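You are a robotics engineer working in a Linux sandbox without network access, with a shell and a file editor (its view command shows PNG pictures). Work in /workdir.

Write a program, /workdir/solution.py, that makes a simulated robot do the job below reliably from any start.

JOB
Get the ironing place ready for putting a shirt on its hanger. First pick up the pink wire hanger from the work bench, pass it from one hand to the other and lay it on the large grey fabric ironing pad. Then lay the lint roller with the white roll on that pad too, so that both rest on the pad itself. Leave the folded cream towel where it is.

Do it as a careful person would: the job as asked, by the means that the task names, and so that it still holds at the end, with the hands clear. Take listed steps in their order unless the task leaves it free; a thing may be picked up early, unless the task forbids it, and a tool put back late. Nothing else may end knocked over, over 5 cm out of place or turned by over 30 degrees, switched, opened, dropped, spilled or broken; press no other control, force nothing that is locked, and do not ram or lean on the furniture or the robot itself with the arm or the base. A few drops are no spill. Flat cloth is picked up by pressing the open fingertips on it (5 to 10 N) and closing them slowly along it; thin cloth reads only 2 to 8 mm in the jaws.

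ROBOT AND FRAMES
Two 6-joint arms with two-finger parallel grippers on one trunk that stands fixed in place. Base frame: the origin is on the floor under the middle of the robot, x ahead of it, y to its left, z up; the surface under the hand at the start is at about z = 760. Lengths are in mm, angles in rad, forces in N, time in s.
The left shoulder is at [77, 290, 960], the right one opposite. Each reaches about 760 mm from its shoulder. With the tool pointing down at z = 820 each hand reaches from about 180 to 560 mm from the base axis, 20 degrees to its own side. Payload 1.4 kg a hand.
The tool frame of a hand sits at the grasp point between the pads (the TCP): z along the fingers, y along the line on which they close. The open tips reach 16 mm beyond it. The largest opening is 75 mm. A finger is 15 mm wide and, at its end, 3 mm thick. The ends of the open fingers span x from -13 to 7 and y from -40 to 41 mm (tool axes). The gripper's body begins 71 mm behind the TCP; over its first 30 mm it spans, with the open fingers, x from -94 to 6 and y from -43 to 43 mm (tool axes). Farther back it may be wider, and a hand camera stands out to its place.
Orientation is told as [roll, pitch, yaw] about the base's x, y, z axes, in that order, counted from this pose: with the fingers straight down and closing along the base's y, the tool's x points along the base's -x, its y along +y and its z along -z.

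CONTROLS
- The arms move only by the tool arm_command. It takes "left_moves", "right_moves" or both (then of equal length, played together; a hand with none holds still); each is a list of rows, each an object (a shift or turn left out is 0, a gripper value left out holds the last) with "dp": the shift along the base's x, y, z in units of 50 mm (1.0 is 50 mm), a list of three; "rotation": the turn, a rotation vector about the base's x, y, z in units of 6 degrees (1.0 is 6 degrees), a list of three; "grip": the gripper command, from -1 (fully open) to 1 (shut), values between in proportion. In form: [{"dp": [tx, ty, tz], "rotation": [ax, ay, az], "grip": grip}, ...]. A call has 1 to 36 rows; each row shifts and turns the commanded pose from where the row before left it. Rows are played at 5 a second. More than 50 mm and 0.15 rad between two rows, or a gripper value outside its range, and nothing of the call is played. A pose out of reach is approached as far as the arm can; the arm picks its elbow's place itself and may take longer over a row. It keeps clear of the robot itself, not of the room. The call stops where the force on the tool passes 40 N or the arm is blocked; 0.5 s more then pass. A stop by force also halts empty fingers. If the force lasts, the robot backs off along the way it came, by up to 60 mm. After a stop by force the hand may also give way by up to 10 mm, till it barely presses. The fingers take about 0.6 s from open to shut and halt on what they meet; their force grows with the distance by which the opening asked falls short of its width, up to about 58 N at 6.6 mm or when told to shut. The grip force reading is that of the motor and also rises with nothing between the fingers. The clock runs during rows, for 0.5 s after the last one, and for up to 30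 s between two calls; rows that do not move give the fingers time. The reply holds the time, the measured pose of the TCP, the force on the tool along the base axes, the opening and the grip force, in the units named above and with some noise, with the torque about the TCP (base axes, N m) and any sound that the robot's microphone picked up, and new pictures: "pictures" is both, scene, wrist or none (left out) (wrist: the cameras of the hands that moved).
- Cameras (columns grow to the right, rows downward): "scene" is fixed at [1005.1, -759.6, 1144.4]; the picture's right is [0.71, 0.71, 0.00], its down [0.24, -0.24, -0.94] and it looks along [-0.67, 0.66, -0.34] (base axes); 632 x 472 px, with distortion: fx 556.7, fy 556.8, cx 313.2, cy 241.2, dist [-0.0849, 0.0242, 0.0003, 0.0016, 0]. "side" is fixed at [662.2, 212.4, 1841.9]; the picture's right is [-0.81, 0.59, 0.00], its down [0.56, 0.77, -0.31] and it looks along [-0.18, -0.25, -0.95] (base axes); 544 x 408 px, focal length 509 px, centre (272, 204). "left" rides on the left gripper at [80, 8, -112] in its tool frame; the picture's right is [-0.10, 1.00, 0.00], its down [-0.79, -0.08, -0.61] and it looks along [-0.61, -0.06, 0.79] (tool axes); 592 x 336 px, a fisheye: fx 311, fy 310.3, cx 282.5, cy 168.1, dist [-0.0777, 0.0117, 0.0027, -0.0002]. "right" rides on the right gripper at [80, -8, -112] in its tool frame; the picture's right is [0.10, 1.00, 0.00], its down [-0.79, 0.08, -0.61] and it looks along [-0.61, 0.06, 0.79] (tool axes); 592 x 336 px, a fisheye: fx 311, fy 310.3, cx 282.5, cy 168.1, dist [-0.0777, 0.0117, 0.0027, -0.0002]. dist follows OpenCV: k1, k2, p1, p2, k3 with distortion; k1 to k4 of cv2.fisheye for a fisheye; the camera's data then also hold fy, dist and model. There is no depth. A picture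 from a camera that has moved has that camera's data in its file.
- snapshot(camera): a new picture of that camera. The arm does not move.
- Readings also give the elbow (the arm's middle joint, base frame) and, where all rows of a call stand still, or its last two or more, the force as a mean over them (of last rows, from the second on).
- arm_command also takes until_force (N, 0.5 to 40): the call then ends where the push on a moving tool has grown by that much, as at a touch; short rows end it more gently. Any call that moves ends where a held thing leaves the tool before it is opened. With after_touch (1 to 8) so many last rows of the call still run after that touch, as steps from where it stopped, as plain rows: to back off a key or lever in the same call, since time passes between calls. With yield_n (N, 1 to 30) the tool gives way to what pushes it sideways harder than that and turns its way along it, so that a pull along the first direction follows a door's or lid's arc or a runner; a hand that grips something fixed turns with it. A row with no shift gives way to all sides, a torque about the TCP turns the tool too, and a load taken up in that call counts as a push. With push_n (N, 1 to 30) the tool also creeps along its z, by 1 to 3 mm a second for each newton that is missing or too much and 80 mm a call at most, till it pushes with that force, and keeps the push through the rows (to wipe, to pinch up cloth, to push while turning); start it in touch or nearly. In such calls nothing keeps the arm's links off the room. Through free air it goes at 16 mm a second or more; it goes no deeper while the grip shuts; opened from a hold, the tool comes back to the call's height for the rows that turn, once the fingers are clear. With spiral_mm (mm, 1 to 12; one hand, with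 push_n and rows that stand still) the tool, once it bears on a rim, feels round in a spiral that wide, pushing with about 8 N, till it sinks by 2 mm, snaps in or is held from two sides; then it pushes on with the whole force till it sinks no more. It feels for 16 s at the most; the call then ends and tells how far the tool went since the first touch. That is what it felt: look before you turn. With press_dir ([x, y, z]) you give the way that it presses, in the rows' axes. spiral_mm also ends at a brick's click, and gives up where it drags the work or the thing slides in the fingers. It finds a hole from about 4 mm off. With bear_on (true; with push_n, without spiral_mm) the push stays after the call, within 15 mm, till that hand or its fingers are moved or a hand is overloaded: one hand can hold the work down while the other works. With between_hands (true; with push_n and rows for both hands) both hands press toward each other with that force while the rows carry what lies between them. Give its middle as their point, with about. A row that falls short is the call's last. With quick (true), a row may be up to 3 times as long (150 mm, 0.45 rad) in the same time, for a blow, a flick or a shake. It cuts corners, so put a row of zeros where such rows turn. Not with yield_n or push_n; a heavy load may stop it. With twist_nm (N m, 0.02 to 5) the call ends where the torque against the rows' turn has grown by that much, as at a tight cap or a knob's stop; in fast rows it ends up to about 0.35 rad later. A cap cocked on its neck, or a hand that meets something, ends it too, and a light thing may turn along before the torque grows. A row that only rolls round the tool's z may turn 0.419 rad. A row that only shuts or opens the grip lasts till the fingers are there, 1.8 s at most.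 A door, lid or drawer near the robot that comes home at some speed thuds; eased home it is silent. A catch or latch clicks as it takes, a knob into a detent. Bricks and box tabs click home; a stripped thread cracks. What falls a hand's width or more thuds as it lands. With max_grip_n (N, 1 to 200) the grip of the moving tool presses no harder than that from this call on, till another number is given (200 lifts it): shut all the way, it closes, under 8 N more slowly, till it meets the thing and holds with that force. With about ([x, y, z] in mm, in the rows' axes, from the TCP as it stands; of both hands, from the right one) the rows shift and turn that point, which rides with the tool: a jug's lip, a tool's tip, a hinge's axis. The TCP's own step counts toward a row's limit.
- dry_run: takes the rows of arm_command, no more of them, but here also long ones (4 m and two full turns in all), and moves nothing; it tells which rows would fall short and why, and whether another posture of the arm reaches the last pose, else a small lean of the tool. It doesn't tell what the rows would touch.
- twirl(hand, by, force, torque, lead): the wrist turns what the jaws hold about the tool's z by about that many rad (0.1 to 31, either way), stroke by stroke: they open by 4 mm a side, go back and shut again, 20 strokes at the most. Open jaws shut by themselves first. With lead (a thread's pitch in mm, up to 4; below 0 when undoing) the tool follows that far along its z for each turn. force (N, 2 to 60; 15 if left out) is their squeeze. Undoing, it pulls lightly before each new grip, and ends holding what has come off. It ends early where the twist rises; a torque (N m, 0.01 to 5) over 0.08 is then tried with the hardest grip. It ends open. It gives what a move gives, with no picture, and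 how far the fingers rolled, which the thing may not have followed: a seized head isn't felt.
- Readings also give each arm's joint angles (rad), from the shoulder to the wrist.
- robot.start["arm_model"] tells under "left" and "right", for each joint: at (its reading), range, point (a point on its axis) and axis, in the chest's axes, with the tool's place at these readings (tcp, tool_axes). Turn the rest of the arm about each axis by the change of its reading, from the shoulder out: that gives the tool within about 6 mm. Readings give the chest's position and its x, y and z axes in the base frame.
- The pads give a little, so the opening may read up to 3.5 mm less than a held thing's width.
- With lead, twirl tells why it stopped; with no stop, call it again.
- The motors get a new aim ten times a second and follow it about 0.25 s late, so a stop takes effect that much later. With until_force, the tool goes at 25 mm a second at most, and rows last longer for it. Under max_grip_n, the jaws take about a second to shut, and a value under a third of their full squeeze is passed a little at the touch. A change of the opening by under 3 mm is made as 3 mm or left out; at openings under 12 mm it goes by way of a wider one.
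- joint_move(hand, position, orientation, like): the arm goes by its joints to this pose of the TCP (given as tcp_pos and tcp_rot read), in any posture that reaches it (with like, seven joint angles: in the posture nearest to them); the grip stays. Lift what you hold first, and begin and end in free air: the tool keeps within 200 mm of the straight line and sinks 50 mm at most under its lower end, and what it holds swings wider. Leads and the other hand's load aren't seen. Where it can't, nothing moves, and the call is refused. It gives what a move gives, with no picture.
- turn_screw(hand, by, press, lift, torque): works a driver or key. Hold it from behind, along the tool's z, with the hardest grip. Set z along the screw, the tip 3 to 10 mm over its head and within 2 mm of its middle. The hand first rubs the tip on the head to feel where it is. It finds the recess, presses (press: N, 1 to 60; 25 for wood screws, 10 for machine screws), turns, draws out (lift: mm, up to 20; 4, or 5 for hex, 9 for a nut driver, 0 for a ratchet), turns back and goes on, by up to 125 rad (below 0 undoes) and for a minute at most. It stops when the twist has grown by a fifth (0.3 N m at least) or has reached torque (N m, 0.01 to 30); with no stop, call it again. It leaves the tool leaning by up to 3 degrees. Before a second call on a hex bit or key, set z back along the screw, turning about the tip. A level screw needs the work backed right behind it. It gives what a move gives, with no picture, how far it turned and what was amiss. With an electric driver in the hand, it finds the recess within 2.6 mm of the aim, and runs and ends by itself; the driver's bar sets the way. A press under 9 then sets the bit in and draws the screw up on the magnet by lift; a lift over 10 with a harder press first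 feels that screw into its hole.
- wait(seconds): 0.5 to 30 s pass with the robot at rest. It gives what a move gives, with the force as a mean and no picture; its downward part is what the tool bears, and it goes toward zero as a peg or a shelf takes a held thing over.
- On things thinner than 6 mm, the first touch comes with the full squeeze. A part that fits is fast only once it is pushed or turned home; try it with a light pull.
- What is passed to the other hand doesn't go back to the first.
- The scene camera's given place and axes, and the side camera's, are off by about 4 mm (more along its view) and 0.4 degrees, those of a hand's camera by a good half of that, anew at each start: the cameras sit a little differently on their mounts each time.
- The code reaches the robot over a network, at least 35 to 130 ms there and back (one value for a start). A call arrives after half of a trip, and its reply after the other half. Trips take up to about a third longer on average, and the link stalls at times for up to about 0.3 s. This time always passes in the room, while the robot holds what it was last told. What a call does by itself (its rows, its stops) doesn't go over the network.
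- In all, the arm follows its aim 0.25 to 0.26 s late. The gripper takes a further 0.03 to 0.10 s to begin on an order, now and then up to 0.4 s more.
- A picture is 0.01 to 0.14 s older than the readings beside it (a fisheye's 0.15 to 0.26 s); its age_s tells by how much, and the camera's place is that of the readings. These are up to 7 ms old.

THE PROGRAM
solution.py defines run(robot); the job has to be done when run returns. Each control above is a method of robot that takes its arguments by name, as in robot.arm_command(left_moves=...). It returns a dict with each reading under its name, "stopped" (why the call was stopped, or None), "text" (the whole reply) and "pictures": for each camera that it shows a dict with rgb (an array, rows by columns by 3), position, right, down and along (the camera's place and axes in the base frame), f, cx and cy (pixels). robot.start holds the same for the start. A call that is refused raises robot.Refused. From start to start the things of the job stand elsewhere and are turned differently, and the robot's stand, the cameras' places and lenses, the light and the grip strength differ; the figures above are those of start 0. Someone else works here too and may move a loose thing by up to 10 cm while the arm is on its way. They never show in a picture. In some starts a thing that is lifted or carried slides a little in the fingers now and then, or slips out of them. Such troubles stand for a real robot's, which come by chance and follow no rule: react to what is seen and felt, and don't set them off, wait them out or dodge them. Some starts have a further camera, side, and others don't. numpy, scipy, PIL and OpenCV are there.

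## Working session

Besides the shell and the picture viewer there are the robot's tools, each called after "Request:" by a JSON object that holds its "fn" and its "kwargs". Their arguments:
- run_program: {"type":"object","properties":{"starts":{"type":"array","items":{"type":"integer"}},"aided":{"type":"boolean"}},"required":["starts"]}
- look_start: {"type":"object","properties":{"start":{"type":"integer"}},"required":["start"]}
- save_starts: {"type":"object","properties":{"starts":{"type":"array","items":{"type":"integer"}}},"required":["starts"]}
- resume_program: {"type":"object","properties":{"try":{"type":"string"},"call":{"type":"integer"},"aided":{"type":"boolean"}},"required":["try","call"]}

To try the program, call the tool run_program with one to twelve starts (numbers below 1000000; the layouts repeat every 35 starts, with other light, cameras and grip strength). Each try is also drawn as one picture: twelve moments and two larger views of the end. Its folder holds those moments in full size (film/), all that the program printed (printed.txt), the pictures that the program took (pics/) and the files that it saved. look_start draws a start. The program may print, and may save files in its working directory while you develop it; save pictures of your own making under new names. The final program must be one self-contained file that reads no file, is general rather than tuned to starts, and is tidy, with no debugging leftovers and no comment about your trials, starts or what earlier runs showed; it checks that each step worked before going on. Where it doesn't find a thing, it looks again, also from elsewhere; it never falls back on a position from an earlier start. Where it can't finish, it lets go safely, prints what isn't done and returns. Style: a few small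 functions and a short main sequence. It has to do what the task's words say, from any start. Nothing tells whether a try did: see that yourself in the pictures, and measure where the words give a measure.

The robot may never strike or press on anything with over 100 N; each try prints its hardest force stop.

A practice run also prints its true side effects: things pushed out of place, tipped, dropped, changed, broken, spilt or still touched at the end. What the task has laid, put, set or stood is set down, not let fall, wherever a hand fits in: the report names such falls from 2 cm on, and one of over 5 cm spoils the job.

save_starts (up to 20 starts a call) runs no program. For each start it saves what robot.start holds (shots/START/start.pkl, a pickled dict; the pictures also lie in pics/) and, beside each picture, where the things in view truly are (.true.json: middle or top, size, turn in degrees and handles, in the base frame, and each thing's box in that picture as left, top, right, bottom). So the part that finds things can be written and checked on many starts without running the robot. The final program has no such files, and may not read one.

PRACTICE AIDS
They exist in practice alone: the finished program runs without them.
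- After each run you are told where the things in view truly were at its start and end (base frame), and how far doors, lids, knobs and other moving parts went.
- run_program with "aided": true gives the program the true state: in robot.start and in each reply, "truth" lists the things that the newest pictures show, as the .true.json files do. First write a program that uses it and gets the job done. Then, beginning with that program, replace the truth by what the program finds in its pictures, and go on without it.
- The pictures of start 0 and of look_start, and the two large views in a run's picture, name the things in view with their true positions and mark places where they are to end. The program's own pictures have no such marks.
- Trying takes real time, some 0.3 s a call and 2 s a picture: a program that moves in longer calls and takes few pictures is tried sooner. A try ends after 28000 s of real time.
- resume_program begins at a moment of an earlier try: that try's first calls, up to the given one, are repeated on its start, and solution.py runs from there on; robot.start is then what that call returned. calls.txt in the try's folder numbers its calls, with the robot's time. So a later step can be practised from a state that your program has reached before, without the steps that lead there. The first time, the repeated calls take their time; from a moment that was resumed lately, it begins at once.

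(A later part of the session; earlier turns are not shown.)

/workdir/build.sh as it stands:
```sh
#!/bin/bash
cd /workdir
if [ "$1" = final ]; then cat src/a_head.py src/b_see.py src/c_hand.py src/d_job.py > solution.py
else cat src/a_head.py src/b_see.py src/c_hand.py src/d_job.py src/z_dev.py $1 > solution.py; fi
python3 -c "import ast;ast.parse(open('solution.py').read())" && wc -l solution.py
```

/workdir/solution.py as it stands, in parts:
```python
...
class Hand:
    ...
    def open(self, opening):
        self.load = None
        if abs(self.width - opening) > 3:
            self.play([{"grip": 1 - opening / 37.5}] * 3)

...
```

```bash
cd /workdir && ./build.sh final && wc -l solution.py && awk 'length>120' solution.py | wc -l && cat solution.py | sed -n 1,330p
```

```text
905 solution.py
905 solution.py
0
"""Pass the pink wire hanger from hand to hand and lay it on the ironing pad, then lay the lint roller beside it.

Poses are 4 x 4 matrices in the base frame (mm). Things are found by fitting their outline to a picture.
A pose fitted in a hand's picture shares that hand's reading error, so the hand is steered by it directly.
"""
import contextlib
import itertools
from types import SimpleNamespace

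import cv2
import numpy as np
from scipy.ndimage import gaussian_filter
from scipy.spatial import cKDTree
from scipy.spatial.transform import Rotation

BENCH_Z = 760.0
WORK_AREA = (160, -650, 735), (780, 550, 980)  # opposite corners
CLEAR_Z = 890.0  # a hand at this height passes over all that lies on the bench
HOVER, LIFT, OVER_PAD = 100.0, 80.0, 50.0  # how far off a hand looks, how high it carries, how low it comes in
MEETING = (380.0, 35.0, 890.0)  # where the hanger changes hands
LEANS, ROLLS = (8, 15, 22, 30), (-30, -20, -10, 0, 10, 20)
# The shares of a thing's outline that must be confirmed and that must be in view, for a fixed camera and for
# a hand's camera that finds the thing where it is expected, or elsewhere.
FROM_AFAR, AS_EXPECTED, ELSEWHERE = (0.72, 0.5), (0.62, 0.18), (0.76, 0.5)
LOOKOUTS = {"left": [((230, 280, 990), -90), ((300, 130, 980), -90), ((330, 20, 950), -90), ((300, 250, 980), 0)],
            "right": [((240, -470, 990), 45), ((300, -330, 980), 90), ((330, -150, 950), 90), ((300, -300, 980), 0)]}
UP = np.array([0.0, 0.0, 1.0])


class Setback(Exception):
    """Something went wrong that another try may mend."""


# ---------------------------------------------------------------- geometry

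def shift(x=0.0, y=0.0, z=0.0):
    pose = np.eye(4)
    pose[:3, 3] = x, y, z
    return pose


def turn(axis, degrees):
    pose = np.eye(4)
    pose[:3, :3] = Rotation.from_euler(axis, degrees, degrees=True).as_matrix()
    return pose


def apply(pose, points):
    return np.asarray(points, float) @ pose[:3, :3].T + pose[:3, 3]


def nudged(pose, step):
    """The pose shifted by step[:3] and turned about its own origin by step[3:], in base axes."""
    new = shift(*(pose[:3, 3] + step[:3]))
    new[:3, :3] = Rotation.from_rotvec(step[3:]).as_matrix() @ pose[:3, :3]
    return new


def step_between(start, end):
    return np.r_[end[:3, 3] - start[:3, 3], Rotation.from_matrix(end[:3, :3] @ start[:3, :3].T).as_rotvec()]


def apart(a, b):
    """How far two poses differ, counting a degree as about two millimetres."""
    return np.linalg.norm(step_between(a, b) * (1, 1, 1, 100, 100, 100))


def heading(pose):
    return np.degrees(np.arctan2(-pose[0, 1], pose[1, 1]))


def laid_flat(pose, levels):
    """The pose made level, at the nearest of these heights."""
    return shift(*pose[:2, 3], min(levels, key=lambda z: abs(z - pose[2, 3]))) @ turn("z", heading(pose))


def unit(vectors):
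    return vectors / (np.linalg.norm(vectors, axis=-1, keepdims=True) + 1e-9)


def along_line(corners, spacing):
    """Points about `spacing` apart on a flat polyline, and the line's direction at each."""
    corners = np.c_[np.asarray(corners, float), np.zeros(len(corners))]
    points, directions = [], []
    for a, b in zip(corners, corners[1:]):
        count = max(1, round(np.linalg.norm(b - a) / spacing))
        points.append(a + np.outer((np.arange(count) + 0.5) / count, b - a))
        directions.append(np.tile(unit(b - a), (count, 1)))
    return np.vstack(points), np.vstack(directions)


# ---------------------------------------------------------------- pictures

WOOD = (0.23, -0.36)


class View:
    """A picture as log colours (red/green, blue/green, brightness), balanced on the bench's wood."""

    def __init__(self, picture, tool=None, opening=0.0):
        self.camera, self.tool = picture, tool
        self.eye = np.asarray(picture["position"], float)
        self.axes = np.array([picture[k] for k in ("right", "down", "along")], float)
        rgb = cv2.GaussianBlur(np.asarray(picture["rgb"], np.float32), (0, 0), 0.7) + 4
        red, green, blue = np.moveaxis(np.log(rgb), 2, 0)
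        self.colour = np.dstack([red - green, blue - green, np.log(rgb.mean(2))])
        self.colour -= wood_colour(self.colour) - (*WOOD, 0)
        self.clear = np.ones(red.shape, np.uint8)
        if tool is not None:
            self.mask_gripper(opening / 2)

    def mask(self, corners):
        cv2.fillConvexPoly(self.clear, cv2.convexHull(self.project(corners).astype(np.int32)), 0)

    def mask_gripper(self, half):
        finger = [(x, half + y, z) for xs, ys, z in (((9, -13), (-2, 5), 18), ((9, -45), (-2, 29), -62))
                  for x in xs for y in ys]
        body = [(x, y, z) for x, z in ((-12, -62), (-70, -58), (0, -92)) for y in (-64, -20, 20, 64)]
        for part in (np.array(finger), np.array(finger) * (1, -1, 1), body):
            self.mask(apply(self.tool, part))
        rows, columns = np.indices(self.clear.shape)
        self.clear[np.hypot(columns - self.camera["cx"], rows - self.camera["cy"]) > 0.97 * self.camera["f"]] = 0

    def project(self, points):
        camera = self.camera
        x, y, z = np.moveaxis((points - self.eye) @ self.axes.T, -1, 0)
        k = np.r_[camera["dist"], 0] if camera.get("dist") is not None else np.zeros(5)
        radius = np.hypot(x, y) + 1e-9
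        angle = np.arctan2(radius, z)
        if camera.get("model") == "fisheye":
            scale = angle * np.polyval([k[3], k[2], k[1], k[0], 1], angle ** 2) / radius
            u, v = x * scale, y * scale
        else:
            scale = np.tan(np.minimum(angle, 1.1)) / radius
            x, y = x * scale, y * scale
            r2 = x * x + y * y
            radial = np.polyval([k[4], k[1], k[0], 1], r2)
            u = x * radial + 2 * k[2] * x * y + k[3] * (r2 + 2 * x * x)
            v = y * radial + 2 * k[3] * x * y + k[2] * (r2 + 2 * y * y)
        return np.stack([camera["f"] * u + camera["cx"], camera.get("fy", camera["f"]) * v + camera["cy"]], -1)

    @staticmethod
    def sample(image, pixels):
        pixels = pixels.astype(np.float32)
        return cv2.remap(image.astype(np.float32), pixels[..., 0], pixels[..., 1], cv2.INTER_LINEAR)

    def shows(self, pixels):
        return self.sample(self.clear, pixels) > 0.99


def ramp(value, low, high):
    return np.clip((value - low) / (high - low), 0, 1)


def likeness(colour, chroma, spread):
    return ramp(np.hypot(colour[..., 0] - chroma[0], colour[..., 1] - chroma[1]), spread, 0)


def wood_colour(colour):
    """The wood's colour in this picture, approached from the warm side so that cream cloth isn't taken for it."""
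    pixels = colour[::3, ::3].reshape(-1, 3)
    wood = np.array([0.27, -0.42, 4.7])
    for spread in (0.15, 0.1, 0.1, 0.08, 0.08):
        alike = (likeness(pixels, wood, spread) > 0) & (pixels[:, 2] > 4.2)
        if alike.mean() > 0.005:
            wood = np.median(pixels[alike], 0)
    return wood


def pinkness(colour):
    return likeness(colour, (0.45, 0.03), 0.6) * ramp(colour[..., 2], -1.8, -1.1)


def greyness(colour):
    return ramp(likeness(colour, (0.02, -0.03), 1), 0.72, 0.88) * ramp(colour[..., 2], -1.8, -1.2)


def woodness(colour):
    return ramp(colour[..., 0] - colour[..., 1], 0, 0.7)


def patch(xs, ys):
    return np.array([(x, y, 0.0) for x in xs for y in ys])


# ---------------------------------------------------------------- the things
# levels: the heights at which it may lie; slack: how far its height and tilt may be off these.
# size, cell, turn_step, unseen: the search template's radius, grid and turn, and the worth of a hidden point.
# layers(): pairs of a map of the picture and the flat set of points that should lie on it, for the search.
# outline(): points, directions and wire radius as seen from `eye`, for the fine fit.
# cue(): how well the colours on, just inside and just outside of the outline agree with the thing.
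# sites(): where to grip it, as (place along its y, opening, how far the TCP stays short of it, cost).
# widths(): the least and the most that the jaws read with a good hold at such a place.

class Hanger:
    """Origin at the middle of the bar, x toward the hook, y along the bar. It is gripped by the bar, off the clips."""
    name = "hanger"
    levels = (BENCH_Z + 10, BENCH_Z + 35, BENCH_Z + 58)
    slack = (20.0, 0.12)
    size, cell, turn_step, unseen = 215, 3.0, 4, 0.05
    radius = 2.6
    half = [(0, 183), (2.2, 194), (10.7, 200), (22, 197.8), (32, 185.7), (91.5, 50), (120, 0)]
    hook = [(120, 0), (140, 0), (172.5, 22), (184.5, 23), (196, 16.5), (202.5, 4), (200, -10.5), (189, -21), (174, -22)]
    frame = [(x, -y) for x, y in half[::-1]] + half
    points, directions = map(np.vstack, zip(along_line(frame, 6), along_line(hook, 6)))
    clips = patch((-22,), (-135, -110, 110, 135))

    @staticmethod
    def sites(hands, pose):
        way = np.sign(pose[1, 1])
        if hands[0].sign < 0:
            return [(-163 * way, 32, 1, 0), (-75 * way, 32, 5, 3), (-30 * way, 32, 5, 4)]
        return [(30 * way, 32, 5, 0), (75 * way, 32, 5, 1), (163 * way, 32, 5, 2), (-30 * way, 32, 5, 2)]

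    @staticmethod
    def widths(along):
        return 2.2, 5.5

    def layers(self, view):
        pink = pinkness(view.colour)
        width = 9 if view.tool is None else 23
        ridge = cv2.morphologyEx(pink, cv2.MORPH_TOPHAT, np.ones((width, width), np.uint8))
        return [(cv2.dilate(ramp(ridge, 0.06, 0.3) * ramp(pink, 0.4, 0.6), np.ones((3, 3), np.uint8)), self.points)]

    def outline(self, eye):
        return self.points, self.directions, self.radius

    @staticmethod
    def cue(on, inside, outside):
        return (pinkness(on) - np.maximum(pinkness(inside), pinkness(outside))) / 0.2


class Pad:
    """Origin at the middle of the top face, y along the long side."""
    name = "pad"
    levels = (BENCH_Z + 14,)
    slack = (0.0, 0.0)
    size, cell, turn_step, unseen = 290, 5.0, 5, 0.4
    half_size = np.array([158.5, 188.5])
    corners = half_size * [(1, 1), (-1, 1), (-1, -1), (1, -1), (1, 1)]
    points, directions = along_line(corners, 10)

    def layers(self, view):
        inside = patch(np.linspace(-140, 140, 9), np.linspace(-170, 170, 9))
        return [(greyness(view.colour), inside), (ramp(woodness(view.colour), 0.4, 0.7), self.points * 1.12)]

    def outline(self, eye):
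        faces_eye = np.sum(np.cross(self.directions, UP) * (eye - self.points), 1) > 0
        return self.points - np.outer(faces_eye, 12 * UP), self.directions, 0.0

    @staticmethod
    def cue(on, inside, outside):
        return (woodness(outside) - woodness(inside)) / 0.43 * (woodness(inside) < 0.5)


class Roller:
    """Origin at the middle of its axis, y toward the end of the handle."""
    name = "roller"
    levels = (BENCH_Z + 26, BENCH_Z + 40)
    slack = (6.0, 0.03)
    size, cell, turn_step, unseen = 135, 4.0, 8, 0.25
    radius, roll = 25.3, (-107.0, -6.0)
    handle = (-4, 8, 22, 45, 65, 95), (15.0, 12.5, 11.5, 13.3, 14.5, 13.5)
    points = patch((0,), range(-105, 106, 10))
    hull = np.array([(r * np.cos(a), y, r * np.sin(a)) for y, r in ((-109, 28), (-55, 28), (-4, 28), (110, 17))
                     for a in np.arange(12) * np.pi / 6])

    @staticmethod
    def sites(hands, pose):
        on_roll = [(-40, 72, -5, 0), (-70, 72, -5, 1), (-42, 63, -5, 2)]
        return on_roll + [(35, 48, -4, 7), (35, 38, -4, 8), (70, 40, -4, 10), (25, 31, -4, 12)]

    @staticmethod
    def widths(along):
        return (49.3, 56) if along < 0 else (21, 33)

    def layers(self, view):
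        grey, light = greyness(view.colour), view.colour[..., 2]
        ground = np.maximum(ramp(woodness(view.colour), 0.5, 0.7), 0.8 * grey * ramp(light, 0.15, -0.05))
        beside = np.vstack([patch((-64, -42, 42, 64), range(-100, -10, 16)),
                            patch((-48, -30, 30, 48), range(20, 110, 16))])
        return [(grey * (0.3 + 0.7 * ramp(light, -0.05, 0.2)), patch((-14, 0, 14), range(-95, -15, 8))),
                (grey * (0.4 + 0.6 * ramp(light, 0.15, -0.1)), patch((0,), range(15, 100, 6))), (ground, beside)]

    def outline(self, eye):
        distance = np.hypot(eye[0], eye[2])
        axis, toward = np.array([0.0, 1.0, 0.0]), eye * (1, 0, 1) / distance
        sideways, edge = np.cross(axis, toward), np.arccos(min(self.radius / distance, 0.95))

        def surface(y, radius, angle):
            return y * axis + radius * (np.cos(angle) * toward + np.sin(angle) * sideways)

        def flank(ys, radii, way):
            return [surface(y, r, way * np.arccos(min(r / distance, 0.95))) for y, r in zip(ys, radii)][::way]

        def rim(y, way):
            return [surface(y, self.radius, way * angle) for angle in np.linspace(edge, -edge, 14)]

        def cap(y, way):
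            return [surface(y, self.radius, way * angle) for angle in np.linspace(edge, 2 * np.pi - edge, 10)]

        roll = np.linspace(*self.roll, 16), [self.radius] * 16
        handle = np.r_[6:96:6], np.interp(np.r_[6:96:6], *self.handle)
        outward = unit(np.cross(eye - 95 * axis, sideways))
        tip = [95 * axis + 13.5 * (np.cos(angle) * sideways + np.sin(angle) * outward)
               for angle in np.linspace(0.2, np.pi - 0.2, 8)]
        lines = [flank(*handle, 1), tip, flank(*handle, -1),
                 flank(*roll, 1), rim(self.roll[1], 1), flank(*roll, -1), rim(self.roll[0], -1)]
        lines += [cap(y, way) for y, way in zip(self.roll, (-1, 1)) if way * (eye[1] - y) > 0]
        points = np.vstack([(np.array(line[1:]) + line[:-1]) / 2 for line in lines])
        directions = unit(np.vstack([np.diff(line, axis=0) for line in lines]))
        crossing = points + (eye - points) * ((self.roll[1] - points[:, 1]) / (eye[1] - points[:, 1] + 1e-6))[:, None]
        handle_on_roll = (points[:, 1] > 0) & (np.hypot(crossing[:, 0], crossing[:, 2]) < self.radius + 3)
        rim_on_handle = (np.abs(points[:, 1] - self.roll[1]) < 0.1) & (np.abs(points @ sideways) < 14)
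        rim_on_handle &= (points @ toward < 0) | (eye[1] > 4 * distance)
        keep = ~(handle_on_roll | rim_on_handle)
        return points[keep], directions[keep], 0.0

    @staticmethod
    def cue(on, inside, outside):
        step = outside - inside
        warmer = step[..., 0] - step[..., 1]
        contrast = np.tanh(np.hypot(step[..., 2], warmer) / 0.13)
        return (0.6 * contrast + 0.4 * ramp(warmer, 0.05, 0.35)) * (1 - 0.7 * ramp(woodness(inside), 0.45, 0.75))


HANGER, PAD, ROLLER = Hanger(), Pad(), Roller()


# ---------------------------------------------------------------- finding a thing in a picture
```

```bash
cd /workdir && sed -n 330,620p solution.py
```

```text
# ---------------------------------------------------------------- finding a thing in a picture

def within_sight(view, points):
    """Whether the points lie in the work area and, for a hand's camera, near enough to be told from clutter."""
    near = view.tool is None or np.linalg.norm(points - view.eye, axis=-1) < 500
    return np.all((points > WORK_AREA[0]) & (points < WORK_AREA[1]), -1) & near


def search(thing, view, layers, plane, reach, turns, count):
    """The best template matches in the given plane, within `reach` of its origin."""
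    ticks = np.arange(-(reach + thing.size), reach + thing.size + 1, thing.cell)
    grid = np.stack(np.meshgrid(ticks, ticks, [0.0], indexing="ij"), -1)[:, :, 0]
    pixels = view.project(apply(plane, grid))
    seen, half = view.shows(pixels), int(thing.size / thing.cell)

    def match(flat, points, angle):
        kernel = np.zeros((2 * half + 1, 2 * half + 1), np.float32)
        cells = np.round(apply(turn("z", angle), points) / thing.cell).astype(int) + half
        np.add.at(kernel, (cells[:, 0], cells[:, 1]), 1 / len(points))
        return cv2.matchTemplate(flat, kernel, cv2.TM_CCORR)

    scores, seeds = within_sight(view, apply(plane, grid[half:-half, half:-half])), []
    for image, points in layers:
        flat = cv2.GaussianBlur(np.where(seen, view.sample(image, pixels), np.float32(thing.unseen)), (0, 0), 1.2)
        scores = scores * np.array([match(flat, points, angle) for angle in turns])
    for _ in range(count):
        k, i, j = np.unravel_index(scores.argmax(), scores.shape)
        seeds.append(plane @ shift(ticks[i + half], ticks[j + half]) @ turn("z", turns[k]))
        alike = np.abs((np.array(turns) - turns[k] + 180) % 360 - 180) < 20
        scores[alike, max(i - 10, 0):i + 11, max(j - 10, 0):j + 11] = -np.inf
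    return seeds


def trace(thing, view, pose, span):
    """Look across the expected outline, `span` pixels each way, for the real one."""
    points, directions, radius = thing.outline(apply(np.linalg.inv(pose), view.eye))
    places = apply(pose, points)
    pixels = view.project(places)
    normals = unit(view.project(apply(pose, points + directions)) - pixels)[:, ::-1] * (-1, 1)
    flank = 1.8 + 1.15 * radius * view.camera["f"] / np.linalg.norm(places - view.eye, axis=1)
    offsets = np.arange(-span, span + 0.1, 0.5)

    def across(side):
        return pixels[:, None] + normals[:, None] * (offsets + side * flank[:, None])[..., None]

    cue = thing.cue(*(view.sample(view.colour, across(side)) for side in (0, -1, 1)))
    cue = gaussian_filter(cue * view.shows(across(-1)) * view.shows(across(1)), (0, 1.2))
    best = np.argmax(cue * (1 - 0.4 * (offsets / span) ** 2), 1)
    peak = cue[np.arange(len(cue)), best]
    near = np.abs(offsets - offsets[best, None]) <= flank[:, None]
    top = np.clip(cue - 0.7 * peak[:, None], 0, None) * near
    offset = top @ offsets / (top.sum(1) + 1e-9)
    seen = view.shows(across(-1))[:, 2 * span] & view.shows(across(1))[:, 2 * span]
    return SimpleNamespace(points=points, normals=normals, pixels=pixels + normals * offset[:, None], offset=offset,
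                           strength=np.clip(peak * 2.5 - 0.5, 0, 1), seen=seen)


def fit(thing, view, layers, seed):
    """Refine a pose on the picture, keeping near the seed's height and tilt where the picture says little."""
    height, tilt = 5.0, 0.01
    if view.tool is not None:
        height, tilt = 10 + 0.05 * np.linalg.norm(seed[:2, 3] - view.tool[:2, 3]), 0.05
    spread = np.r_[60, 60, np.hypot(height, thing.slack[0]), [np.hypot(tilt, thing.slack[1])] * 2, 0.3]
    probes = np.diag([0.1] * 3 + [0.001] * 3)
    pose = seed
    for span in (16, 12, 8, 5, 4, 3) if view.tool is not None else (9, 6, 4, 3, 3):
        edge = trace(thing, view, pose, span)

        def misses(candidate):
            return np.sum((view.project(apply(candidate, edge.points)) - edge.pixels) * edge.normals, 1)

        slopes = np.array([(misses(nudged(pose, p)) - misses(pose)) / p.sum() for p in probes]).T
        for scale in (0.6 * span, 0.3 * span, 0.2 * span):
            miss = misses(pose)
            weighted = slopes.T * edge.strength / (1 + (miss / max(scale, 1.0)) ** 2) ** 2 / (2 + 0.3 * span) ** 2
            information = weighted @ slopes + np.diag(spread ** -2.0)
            pose = nudged(pose, -np.linalg.solve(information, weighted @ miss + step_between(seed, pose) / spread ** 2))
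    edge = trace(thing, view, pose, 4)
    support = edge.strength * edge.seen * np.exp(-(edge.offset / 2) ** 2)
    strain = np.sum((step_between(seed, pose) / spread) ** 2)
    score = support.sum() / max(edge.seen.sum(), 0.3 * len(support)) * np.exp(-max(strain - 9, 0) / 30)
    score *= within_sight(view, pose[:3, 3])
    for image, points in layers:
        pixels = view.project(apply(pose, points))[None]
        seen = view.shows(pixels)
        score *= ramp((view.sample(image, pixels)[seen].sum() + 0.3) / (seen.sum() + 1), 0, 0.3)
    return SimpleNamespace(pose=pose, score=score, seen=edge.seen.mean())


def best_fit(thing, view, layers, seeds):
    fits = [fit(thing, view, layers, seed) for seed in seeds]
    for _ in range(3):
        best = max(fits, key=lambda found: found.score * found.seen ** 0.3)
        fits.append(fit(thing, view, layers, best.pose))
    return best


def around(pose):
    return [pose @ shift(*offset) for offset in patch((-15, 0, 15), (-15, 0, 15))]


def locate(thing, view, guess=None, reach=560):
    """The best fit of the thing in this view: within reach of the guess, or anywhere on the bench."""
    layers = thing.layers(view)
    if guess is None:
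        turns = np.arange(-90, 90, thing.turn_step) if thing is PAD else np.arange(-180, 180, thing.turn_step)
        seeds = [seed for z in thing.levels for seed in search(thing, view, layers, shift(450, 0, z), reach, turns, 10)]
    elif reach > 100:
        seeds = search(thing, view, layers, guess, reach, np.arange(-40, 41, thing.turn_step), 16)
    else:
        seeds = around(guess) + search(thing, view, layers, guess, reach, np.arange(-3, 4) * thing.turn_step, 3)
    return best_fit(thing, view, layers, around(best_fit(thing, view, layers, seeds).pose))


# ---------------------------------------------------------------- the hands

DOWN = np.diag([-1.0, 1.0, -1.0, 1.0])
FINGERTIP, WRIST = 16.0, -260.0  # along the tool's z
STILL = [{}, {}]


def tool_pose(position, degrees):
    return shift(*position) @ turn("xyz", degrees) @ DOWN


def tool_angles(tool):
    return Rotation.from_matrix((tool @ DOWN)[:3, :3]).as_euler("xyz", degrees=True)


def backed(tool, distance, height=0):
    """The tool backed away along its fingers by this distance, and further till it is this high."""
    return tool @ shift(z=-max(distance, (height - tool[2, 3]) / max(-tool[2, 2], 0.5)))


def rows_through(poses, stride=25, swing=6):
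    """Rows along straight lines through the poses. Yaw changes evenly, so the wrist stays within its range."""
    marks = [np.r_[pose[:3, 3], tool_angles(pose)] for pose in poses]
    path = [poses[0]]
    for a, b in zip(marks, marks[1:]):
        count = 1 + int(max(np.linalg.norm((b - a)[:3]) / stride, np.linalg.norm((b - a)[3:]) / swing))
        path += [tool_pose(mark[:3], mark[3:]) for mark in np.linspace(a, b, count + 1)[1:]]
    return [{"dp": list(step[:3] / 50), "rotation": list(np.degrees(step[3:]) / 6)}
            for step in map(step_between, path, path[1:])]


class Hand:
    """One arm with its camera.

    `load` is the thing that it holds, `held` that thing's pose in the tool frame, `source` the tool's pose where it
    took the thing and `opening` the jaws' opening before that.
    """

    def __init__(self, rig, side):
        self.rig, self.side, self.sign = rig, side, 1 if side == "left" else -1
        self.load = self.held = self.source = self.opening = None
        self.lookouts = [tool_pose(place, (0, 0, yaw)) for place, yaw in LOOKOUTS[side]]

    @property
    def other(self):
        return self.rig.right if self.sign > 0 else self.rig.left

    @property
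    def pose(self):
        readings = self.rig.readings
        return tool_pose(readings[f"{self.side}_tcp_pos"], np.degrees(readings[f"{self.side}_tcp_rot"]))

    @property
    def width(self):
        return self.rig.readings[f"{self.side}_width"]

    def send(self, rows, **options):
        reply = self.rig.robot.arm_command(**{f"{self.side}_moves": rows}, **options)
        self.rig.readings.update(reply)
        return not reply["stopped"]

    def play(self, rows, **options):
        """Play the rows; False if they were stopped. Raises where either hand has lost its load."""
        played = all(self.send(rows[first:first + 36], **options) for first in range(0, len(rows), 36))
        self.rig.check_loads()
        return played

    def can_reach(self, *poses):
        reply = self.rig.robot.dry_run(**{f"{self.side}_moves": rows_through([self.pose, *poses], 200, 45)})
        return "would fall short" not in reply["text"]

    def move(self, goal, within=8):
        """Go to the pose, taking up what the soft joints leave of the way; False if it stays far off."""
        for _ in range(4):
            if apart(self.pose, goal) > within:
                self.play(rows_through([self.pose, goal]) + STILL)
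        return apart(self.pose, goal) < within + 15

    def creep(self, seconds, way=-UP):
        """Feel along the way till the hand or its load presses lightly on something; True if it hardly moved."""
        start, way = self.pose[:3, 3], unit(way)
        self.play([{}] * max(round(5 * seconds), 1), push_n=3, press_dir=list(way))
        return (self.pose[:3, 3] - start) @ way < 3 * seconds

    def open(self, opening):
        self.load = None
        if abs(self.width - opening) > 3:
            self.play([{"grip": 1 - opening / 37.5}] * 3)

    def shut(self):
        self.send([{"grip": 1}] * 4)

    def overhang(self, tool):
        """How far the wrist would stand out toward the wall behind the pad."""
        pad = self.rig.places.get(PAD)
        return 0 if pad is None else max(apply(tool, (0, 0, WRIST))[1] - pad[1, 3] - 170, 0)

    def withdraw(self, height=CLEAR_Z):
        """Back out along the fingers and rise to this height, keeping the wrist off the wall."""
        if self.pose[2, 3] < height - 15:
            free, high = backed(self.pose, 30), backed(self.pose, 30, height)
            high[1, 3] -= min(self.overhang(high), max(high[1, 3] - free[1, 3], 0))
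            self.play(rows_through([self.pose, free, high]) + STILL)
            self.move(high, within=25)

    def park(self):
        self.withdraw(self.lookouts[0][2, 3] - 30)
        self.move(self.lookouts[0], within=25)

    def put_back(self):
        """Lower the load where it was taken till it bears, and let go."""
        self.move(shift(z=LIFT) @ self.source, within=20)
        for _ in range(14):
            if self.creep(1.5):
                break
        self.open(self.opening)

    def look(self):
        picture = self.rig.robot.snapshot(camera=self.side)["pictures"][self.side]
        return View(picture, self.pose, self.width)


class Rig:
    """The robot's hands, its latest readings, where each thing was last seen, and the grips that lately failed."""

    def __init__(self, robot):
        self.robot, self.readings, self.places, self.failed = robot, dict(robot.start), {}, []
        self.fixed_cameras = [name for name in ("side", "scene") if name in robot.start["pictures"]]
        self.left, self.right = self.hands = Hand(self, "left"), Hand(self, "right")

    def check_loads(self):
        for hand in self.hands:
            if hand.load and hand.width < 1.5:
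                thing, hand.load = hand.load, None
                self.places[thing] = laid_flat(hand.pose @ hand.held, thing.levels[:1])
                raise Setback(f"the {thing.name} slipped out of the {hand.side} hand")

    def fixed_views(self):
        return (View(self.robot.snapshot(camera=name)["pictures"][name]) for name in self.fixed_cameras)

    def views(self, first):
        """Ever new views of the bench: from the given hand, the fixed cameras, then the free hands' lookouts."""
        if first:
            yield first.look()
        yield from self.fixed_views()
        if any(hand.load for hand in self.hands):
            return
        for hand in self.hands:
            hand.park()
        yield from self.fixed_views()
        for lookouts in zip(*(hand.lookouts for hand in self.hands)):
            for hand, lookout in zip(self.hands, lookouts):
                hand.move(lookout, within=25)
                yield hand.look()
                hand.park()

    def spot(self, thing, view):
        """The thing's pose if this view shows it well, looking first where it was last seen."""
        if view.tool is None and thing in self.places:  # a fixed camera can't correct a hand's error in height
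            self.places[thing] = laid_flat(self.places[thing], thing.levels)
        last = self.places.get(thing)
        for guess, reach in ((last, 45), (last, 140), (None, 560)) if last is not None else ((None, 560),):
            found = locate(thing, view, guess, reach)
            score, seen = FROM_AFAR if view.tool is None else AS_EXPECTED if reach < 100 else ELSEWHERE
            if found.score > score and found.seen > seen:
                self.places[thing] = found.pose
                return found.pose
        return None

    def find(self, *things, first=None):
        """The things' poses, all from one view."""
        for view in self.views(first):
            poses = list(itertools.takewhile(lambda pose: pose is not None, (self.spot(t, view) for t in things)))
            if len(poses) == len(things):
                return poses
        raise Setback(f"no view shows the {' with the '.join(thing.name for thing in things)}")
```

```bash
cd /workdir && sed -n 620,905p solution.py
```

```text
# ---------------------------------------------------------------- taking and laying

def tool_on(pose, grip):
    """The tool's pose for a grip on a thing: across its axis, leaning along it and rolled about it."""
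    site = shift(*apply(pose, (0, grip.along, 0))) @ turn("z", (heading(pose) + 90) % 180 - 90)
    sign = grip.hand.sign
    return site @ turn("y", grip.roll) @ turn("zx", (-90 * sign, -grip.lean * sign)) @ DOWN @ shift(z=-grip.short)


def in_tool(thing, pose, tool, grip):
    """The thing's pose in the tool frame. The round roller counts as rolled with a hand that is tipped outward."""
    spin = max(grip.roll, 0) * np.sign(pose[1, 1]) if thing is ROLLER else 0
    return np.linalg.inv(tool) @ pose @ turn("y", spin)


def lifted(pose, tool, held):
    """The tool's pose for carrying off what lies at `pose`: a hand tipped outward leaves the base and rights itself."""
    return shift(x=LIFT * max(-tool[0, 2], 0), z=LIFT) @ pose @ np.linalg.inv(held)


def strain(tool, grip):
    """Grows as a pose nears the end of the arm's reach or of its wrist's turn, the arms' base plate or the wall."""
    x, y = apply(tool, (0, 0, WRIST))[:2] - (60, 300 * grip.hand.sign)
    twist = abs(tool_angles(tool)[2] - np.degrees(np.arctan2(y, x)))
    nearest_x = 200 + grip.opening / 2 - grip.roll
    excess = np.maximum((np.hypot(x, y) - 430, twist - 108, nearest_x - tool[0, 3]), 0)
    beyond_reach = np.any(excess > (55, 10, 14))
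    return np.sum(excess / (15, 3, 2)) + 30 * beyond_reach + grip.hand.overhang(backed(tool, 50)) / 5


def choose_grip(hands, thing, pose, sites, goal, failed):
    """The easiest grip with which one of the hands reaches the thing and can bring it to goal(pose)."""
    options, end = [], goal(pose)
    for hand, (along, opening, short, cost), lean, roll in itertools.product(hands, sites, LEANS, ROLLS):
        if thing is ROLLER and along > 0 > hand.sign * pose[1, 1] and (lean > 15 or along < 60):
            continue  # the fingers would lean on the roll
        short += abs(roll) * thing.widths(along)[0] / 117  # the lower finger of a rolled hand meets the bench sooner
        grip = SimpleNamespace(hand=hand, along=along, opening=opening, short=short, lean=lean, roll=roll)
        first = tool_on(pose, grip)
        held = in_tool(thing, pose, first, grip)
        last = end @ np.linalg.inv(held)
        cost += abs(lean - 15) / 10 + abs(roll) / 10 + 6 * (abs(roll) > 25) + strain(first, grip) + strain(last, grip)
        cost += sum(2 * (other.hand is hand) + 5 * (abs(other.along - along) < 5) for other in failed)
        way = backed(first, HOVER), first, lifted(pose, first, held), shift(z=OVER_PAD) @ last, last
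        options.append((cost, grip, way))
    for _, grip, way in sorted(options, key=lambda option: option[0])[:80]:
        if not grip.hand.other.load:
            grip.hand.other.park()
        grip.hand.open(grip.opening)
        if grip.hand.can_reach(*way):
            return grip
    raise Setback(f"the {thing.name} is out of reach")


def close_in(rig, thing, grip):
    """Steer toward the thing by the hand's own camera; False if it is not quite where it was thought to be."""
    hand = grip.hand
    for distance, height, allowed in ((HOVER, CLEAR_Z - 15, 40), (60, 0, 12)):
        aim = tool_on(rig.places[thing], grip)
        hand.move(backed(aim, distance, height), within=distance / 9)
        pose = rig.spot(thing, hand.look())
        if pose is None:
            raise Setback(f"the {hand.side} hand doesn't see the {thing.name}")
        if apart(aim, tool_on(pose, grip)) > allowed or not hand.can_reach(tool_on(pose, grip)):
            hand.move(backed(aim, HOVER), within=20)
            return False
    return True


def straddle(hand, tool):
    """Bring the open fingers gently to the tool's pose or till they touch; return how far short they stay."""
    def way():
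        return tool[:3, 3] - hand.pose[:3, 3]

    hand.move(backed(tool, 55), within=5)
    for rest in (25, 0):
        if not hand.play(rows_through([hand.pose, backed(tool, rest)], 8) + STILL, until_force=10):
            break
    for _ in range(6):
        missing = way() @ tool[:3, 2]
        if missing < 2.5 or hand.creep(min(missing / 12, 1), way()):
            break
    return way() @ tool[:3, 2]


def grasp(rig, thing, grip):
    """Close the fingers on the thing, and check by their width that they hold it."""
    hand, (least, most) = grip.hand, thing.widths(grip.along)
    if straddle(hand, tool_on(rig.places[thing], grip)) + grip.short > FINGERTIP + 6:
        raise Setback(f"something keeps the {hand.side} hand from the {thing.name}")
    hand.shut()
    if hand.width < least:  # too shallow, or above the thing
        hand.open(grip.opening)
        hand.creep(1)
        hand.shut()
    if not least <= hand.width <= most:
        hand.open(grip.opening)
        raise Setback(f"the {hand.side} hand missed the {thing.name}")
    hand.load, hand.held = thing, in_tool(thing, rig.places[thing], hand.pose, grip)
    hand.source, hand.opening = hand.pose, grip.opening


def take(rig, hands, thing, sites, goal):
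    """Grip the thing with one of the hands, planning anew where it has moved, and return that hand."""
    failed, planned = rig.failed, []
    for _ in range(6):
        grip = choose_grip(hands, thing, rig.places[thing], sites, goal, failed + planned[1:])
        planned.append(grip)
        rig.failed = failed + [grip]  # until it holds
        grip.hand.withdraw()
        if close_in(rig, thing, grip):
            grasp(rig, thing, grip)
            rig.failed = []
            return grip.hand
    raise Setback(f"the {thing.name} doesn't stay in one place")


def check_hold(rig, hand):
    """Look how the load sits in the fingers now, where it may have slid or swung, and return the view."""
    view, expected = hand.look(), hand.pose @ hand.held
    layers = hand.load.layers(view)
    swung = [hand.pose @ turn("y", angle) @ hand.held for angle in range(-27, 28, 9)]
    fits = [best_fit(hand.load, view, layers, [pose @ shift(y=y) for y in (-15, 0, 15)]) for pose in swung]
    trust = [found.score - apart(expected, found.pose) / 250 for found in fits]
    if max(trust) > AS_EXPECTED[0]:
        hand.held = np.linalg.inv(hand.pose) @ fits[np.argmax(trust)].pose
    rig.places[hand.load] = hand.pose @ hand.held
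    return view


def pick_up(rig, hands, thing, goal):
    """Find the thing on the bench, lift it, and return the hand that holds it."""
    for hand in hands:
        if hand.load is thing:
            return hand
    rig.find(thing)
    hand = take(rig, hands, thing, thing.sites(hands, rig.places[thing]), goal)
    hand.move(lifted(rig.places[thing], hand.pose, hand.held), within=20)
    check_hold(rig, hand)
    return hand


def set_down(rig, hand, goal, landmark):
    """Lower the load onto the pad at goal(pose), steering by the landmark; let go and back away."""
    thing = hand.load

    def aim():
        return goal(hand.pose @ hand.held) @ np.linalg.inv(hand.held)

    level_part = step_between(hand.pose, aim()) * (0.6, 0.6, 0, 0.6, 0.6, 0.6)
    hand.move(nudged(hand.pose, level_part), within=25)
    for _ in range(3):
        hover = shift(z=OVER_PAD) @ aim()
        hand.move(hover, within=10)
        view = check_hold(rig, hand)
        if thing is ROLLER:
            view.mask(apply(rig.places[ROLLER], ROLLER.hull))
        rig.spot(landmark, view)
        if apart(hover, shift(z=OVER_PAD) @ aim()) < 20:
            break
    hand.move(shift(z=25) @ aim(), within=5)
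    if not any(hand.creep(seconds) for seconds in (2, 1, 1, 1, 1, 1)):
        raise Setback(f"the {thing.name} doesn't touch down")
    rig.places[thing] = hand.pose @ hand.held
    hand.open(hand.opening)
    hand.withdraw(CLEAR_Z + 30)


# ---------------------------------------------------------------- the job

def nearest(poses, pose):
    return max(poses, key=lambda option: option[:3, 1] @ pose[:3, 1])


def either_way(pose):
    return pose, pose @ turn("z", 180)


def room_for_roller(pad, hanger):
    """Places (x, y, turn) for the roller on the pad, and how clear each is of the hanger and the edges."""
    wire = cKDTree(apply(np.linalg.inv(pad) @ hanger, np.vstack([HANGER.points, HANGER.clips]))[:, :2])
    along = np.arange(-95, 96, 10.0)
    radius = np.where(along < 0, ROLLER.radius, 14)
    spots = np.array(list(itertools.product(range(-130, 131, 10), range(-160, 161, 10), range(-177, 180, 6))), float)
    angle = np.radians(spots[:, 2:])
    axis = np.dstack([spots[:, :1] - along * np.sin(angle), spots[:, 1:2] + along * np.cos(angle)])
    to_edge = (PAD.half_size - np.abs(axis)).min(2) - radius
    to_wire = wire.query(axis, distance_upper_bound=90)[0] - radius - 10
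    return spots, np.minimum(to_edge, to_wire).min(1)


def rests_on_pad(thing, pose, pad):
    points = apply(np.linalg.inv(pad) @ pose, thing.points)
    inside = np.all(np.abs(points[:, :2]) < PAD.half_size + 5, 1)
    return inside.mean() > 0.9 and np.abs(points[:, 2] - thing.radius).max() < 45


def hanger_lies_well(rig, first=None):
    return rests_on_pad(HANGER, *rig.find(HANGER, PAD, first=first))


def both_lie_well(rig, first=None):
    roller, hanger, pad = rig.find(ROLLER, HANGER, PAD, first=first)
    gap = cKDTree(apply(hanger, HANGER.points)[:, :2]).query(apply(roller, ROLLER.points)[:, :2])[0].min()
    return gap > 18 and rests_on_pad(ROLLER, roller, pad) and rests_on_pad(HANGER, hanger, pad)


def pass_hanger(rig):
    """The right hand lifts the hanger and holds it out; it lets go once the left hand has it."""
    def meeting(pose):
        return nearest(either_way(shift(*MEETING)), pose)

    if not rig.left.load:
        rig.find(PAD)
        right = pick_up(rig, [rig.right], HANGER, meeting)
        right.move(meeting(right.pose @ right.held) @ np.linalg.inv(right.held), within=15)
        check_hold(rig, right)
        held_at = apply(np.linalg.inv(right.held), (0, 0, 0))[1]
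        sites = [site for site in HANGER.sites([rig.left], rig.places[HANGER]) if abs(site[0] - held_at) > 170]
        take(rig, [rig.left], HANGER, sites, lambda pose: hanger_goal(rig, pose))
    rig.right.open(40)


def hanger_goal(rig, pose):
    """The hanger lies aslant, which keeps it on the pad and leaves a corner free for the roller."""
    return nearest([pad @ shift(-36, -8, HANGER.radius) @ turn("z", 33) for pad in either_way(rig.places[PAD])], pose)


def lay_hanger(rig):
    def goal(pose):
        return hanger_goal(rig, pose)

    rig.right.park()
    set_down(rig, pick_up(rig, [rig.left], HANGER, goal), goal, PAD)
    if not (hanger_lies_well(rig, rig.left) or hanger_lies_well(rig)):
        raise Setback("the hanger doesn't rest on the pad")


def lay_roller(rig):
    """With the hanger still in its place, lay the roller beside it, turning it as little as may be."""
    if not (hanger_lies_well(rig, rig.left) or hanger_lies_well(rig) or rig.left.load or rig.right.load):
        lay_hanger(rig)
    hanger, pad = rig.places[HANGER], rig.places[PAD]
    spots, clearance = room_for_roller(pad, hanger)

    def goal(pose):
        swing = np.abs((spots[:, 2] + heading(pad) - heading(pose) + 180) % 360 - 180)
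        x, y, angle = spots[np.argmax(np.minimum(clearance, 25) - swing / 15 - 100 * (swing > 80))]
        beside_hanger = np.linalg.inv(hanger) @ pad @ shift(x, y, ROLLER.radius) @ turn("z", angle)
        return rig.places[HANGER] @ beside_hanger

    hand = pick_up(rig, rig.hands, ROLLER, goal)
    set_down(rig, hand, goal, HANGER)
    if not (both_lie_well(rig, hand) or both_lie_well(rig)):
        raise Setback("the roller and the hanger don't both rest on the pad itself")


def persist(step, rig, tries=12):
    """Try the step till it works. After every second setback, and so after the last, loads are put back."""
    for attempt in range(tries):
        try:
            step(rig)
            return True
        except (Setback, rig.robot.Refused) as setback:
            print(f"Setback: {setback}.")
        for hand in rig.hands:
            with contextlib.suppress(Setback):
                if hand.load and attempt % 2:
                    hand.put_back()
                if not hand.load:
                    hand.withdraw()
    return False


def run(robot):
    rig = Rig(robot)
    to_do = [(pass_hanger, "pass the hanger from one hand to the other"),
             (lay_hanger, "lay the hanger on the pad"),
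             (lay_roller, "lay the lint roller on the pad")]
    while to_do and persist(to_do[0][0], rig):
        del to_do[0]
    for hand in rig.hands:
        hand.park()
    print("Not done: " + "; ".join(words for _, words in to_do) if to_do else "Done.")
```

```bash
cd /workdir && cp solution.py final_v2.py && python -c "import ast;ast.parse(open('solution.py').read())" && md5sum solution.py
```

```text
097a4af06c721b70166bf15150fa6934  solution.py
```

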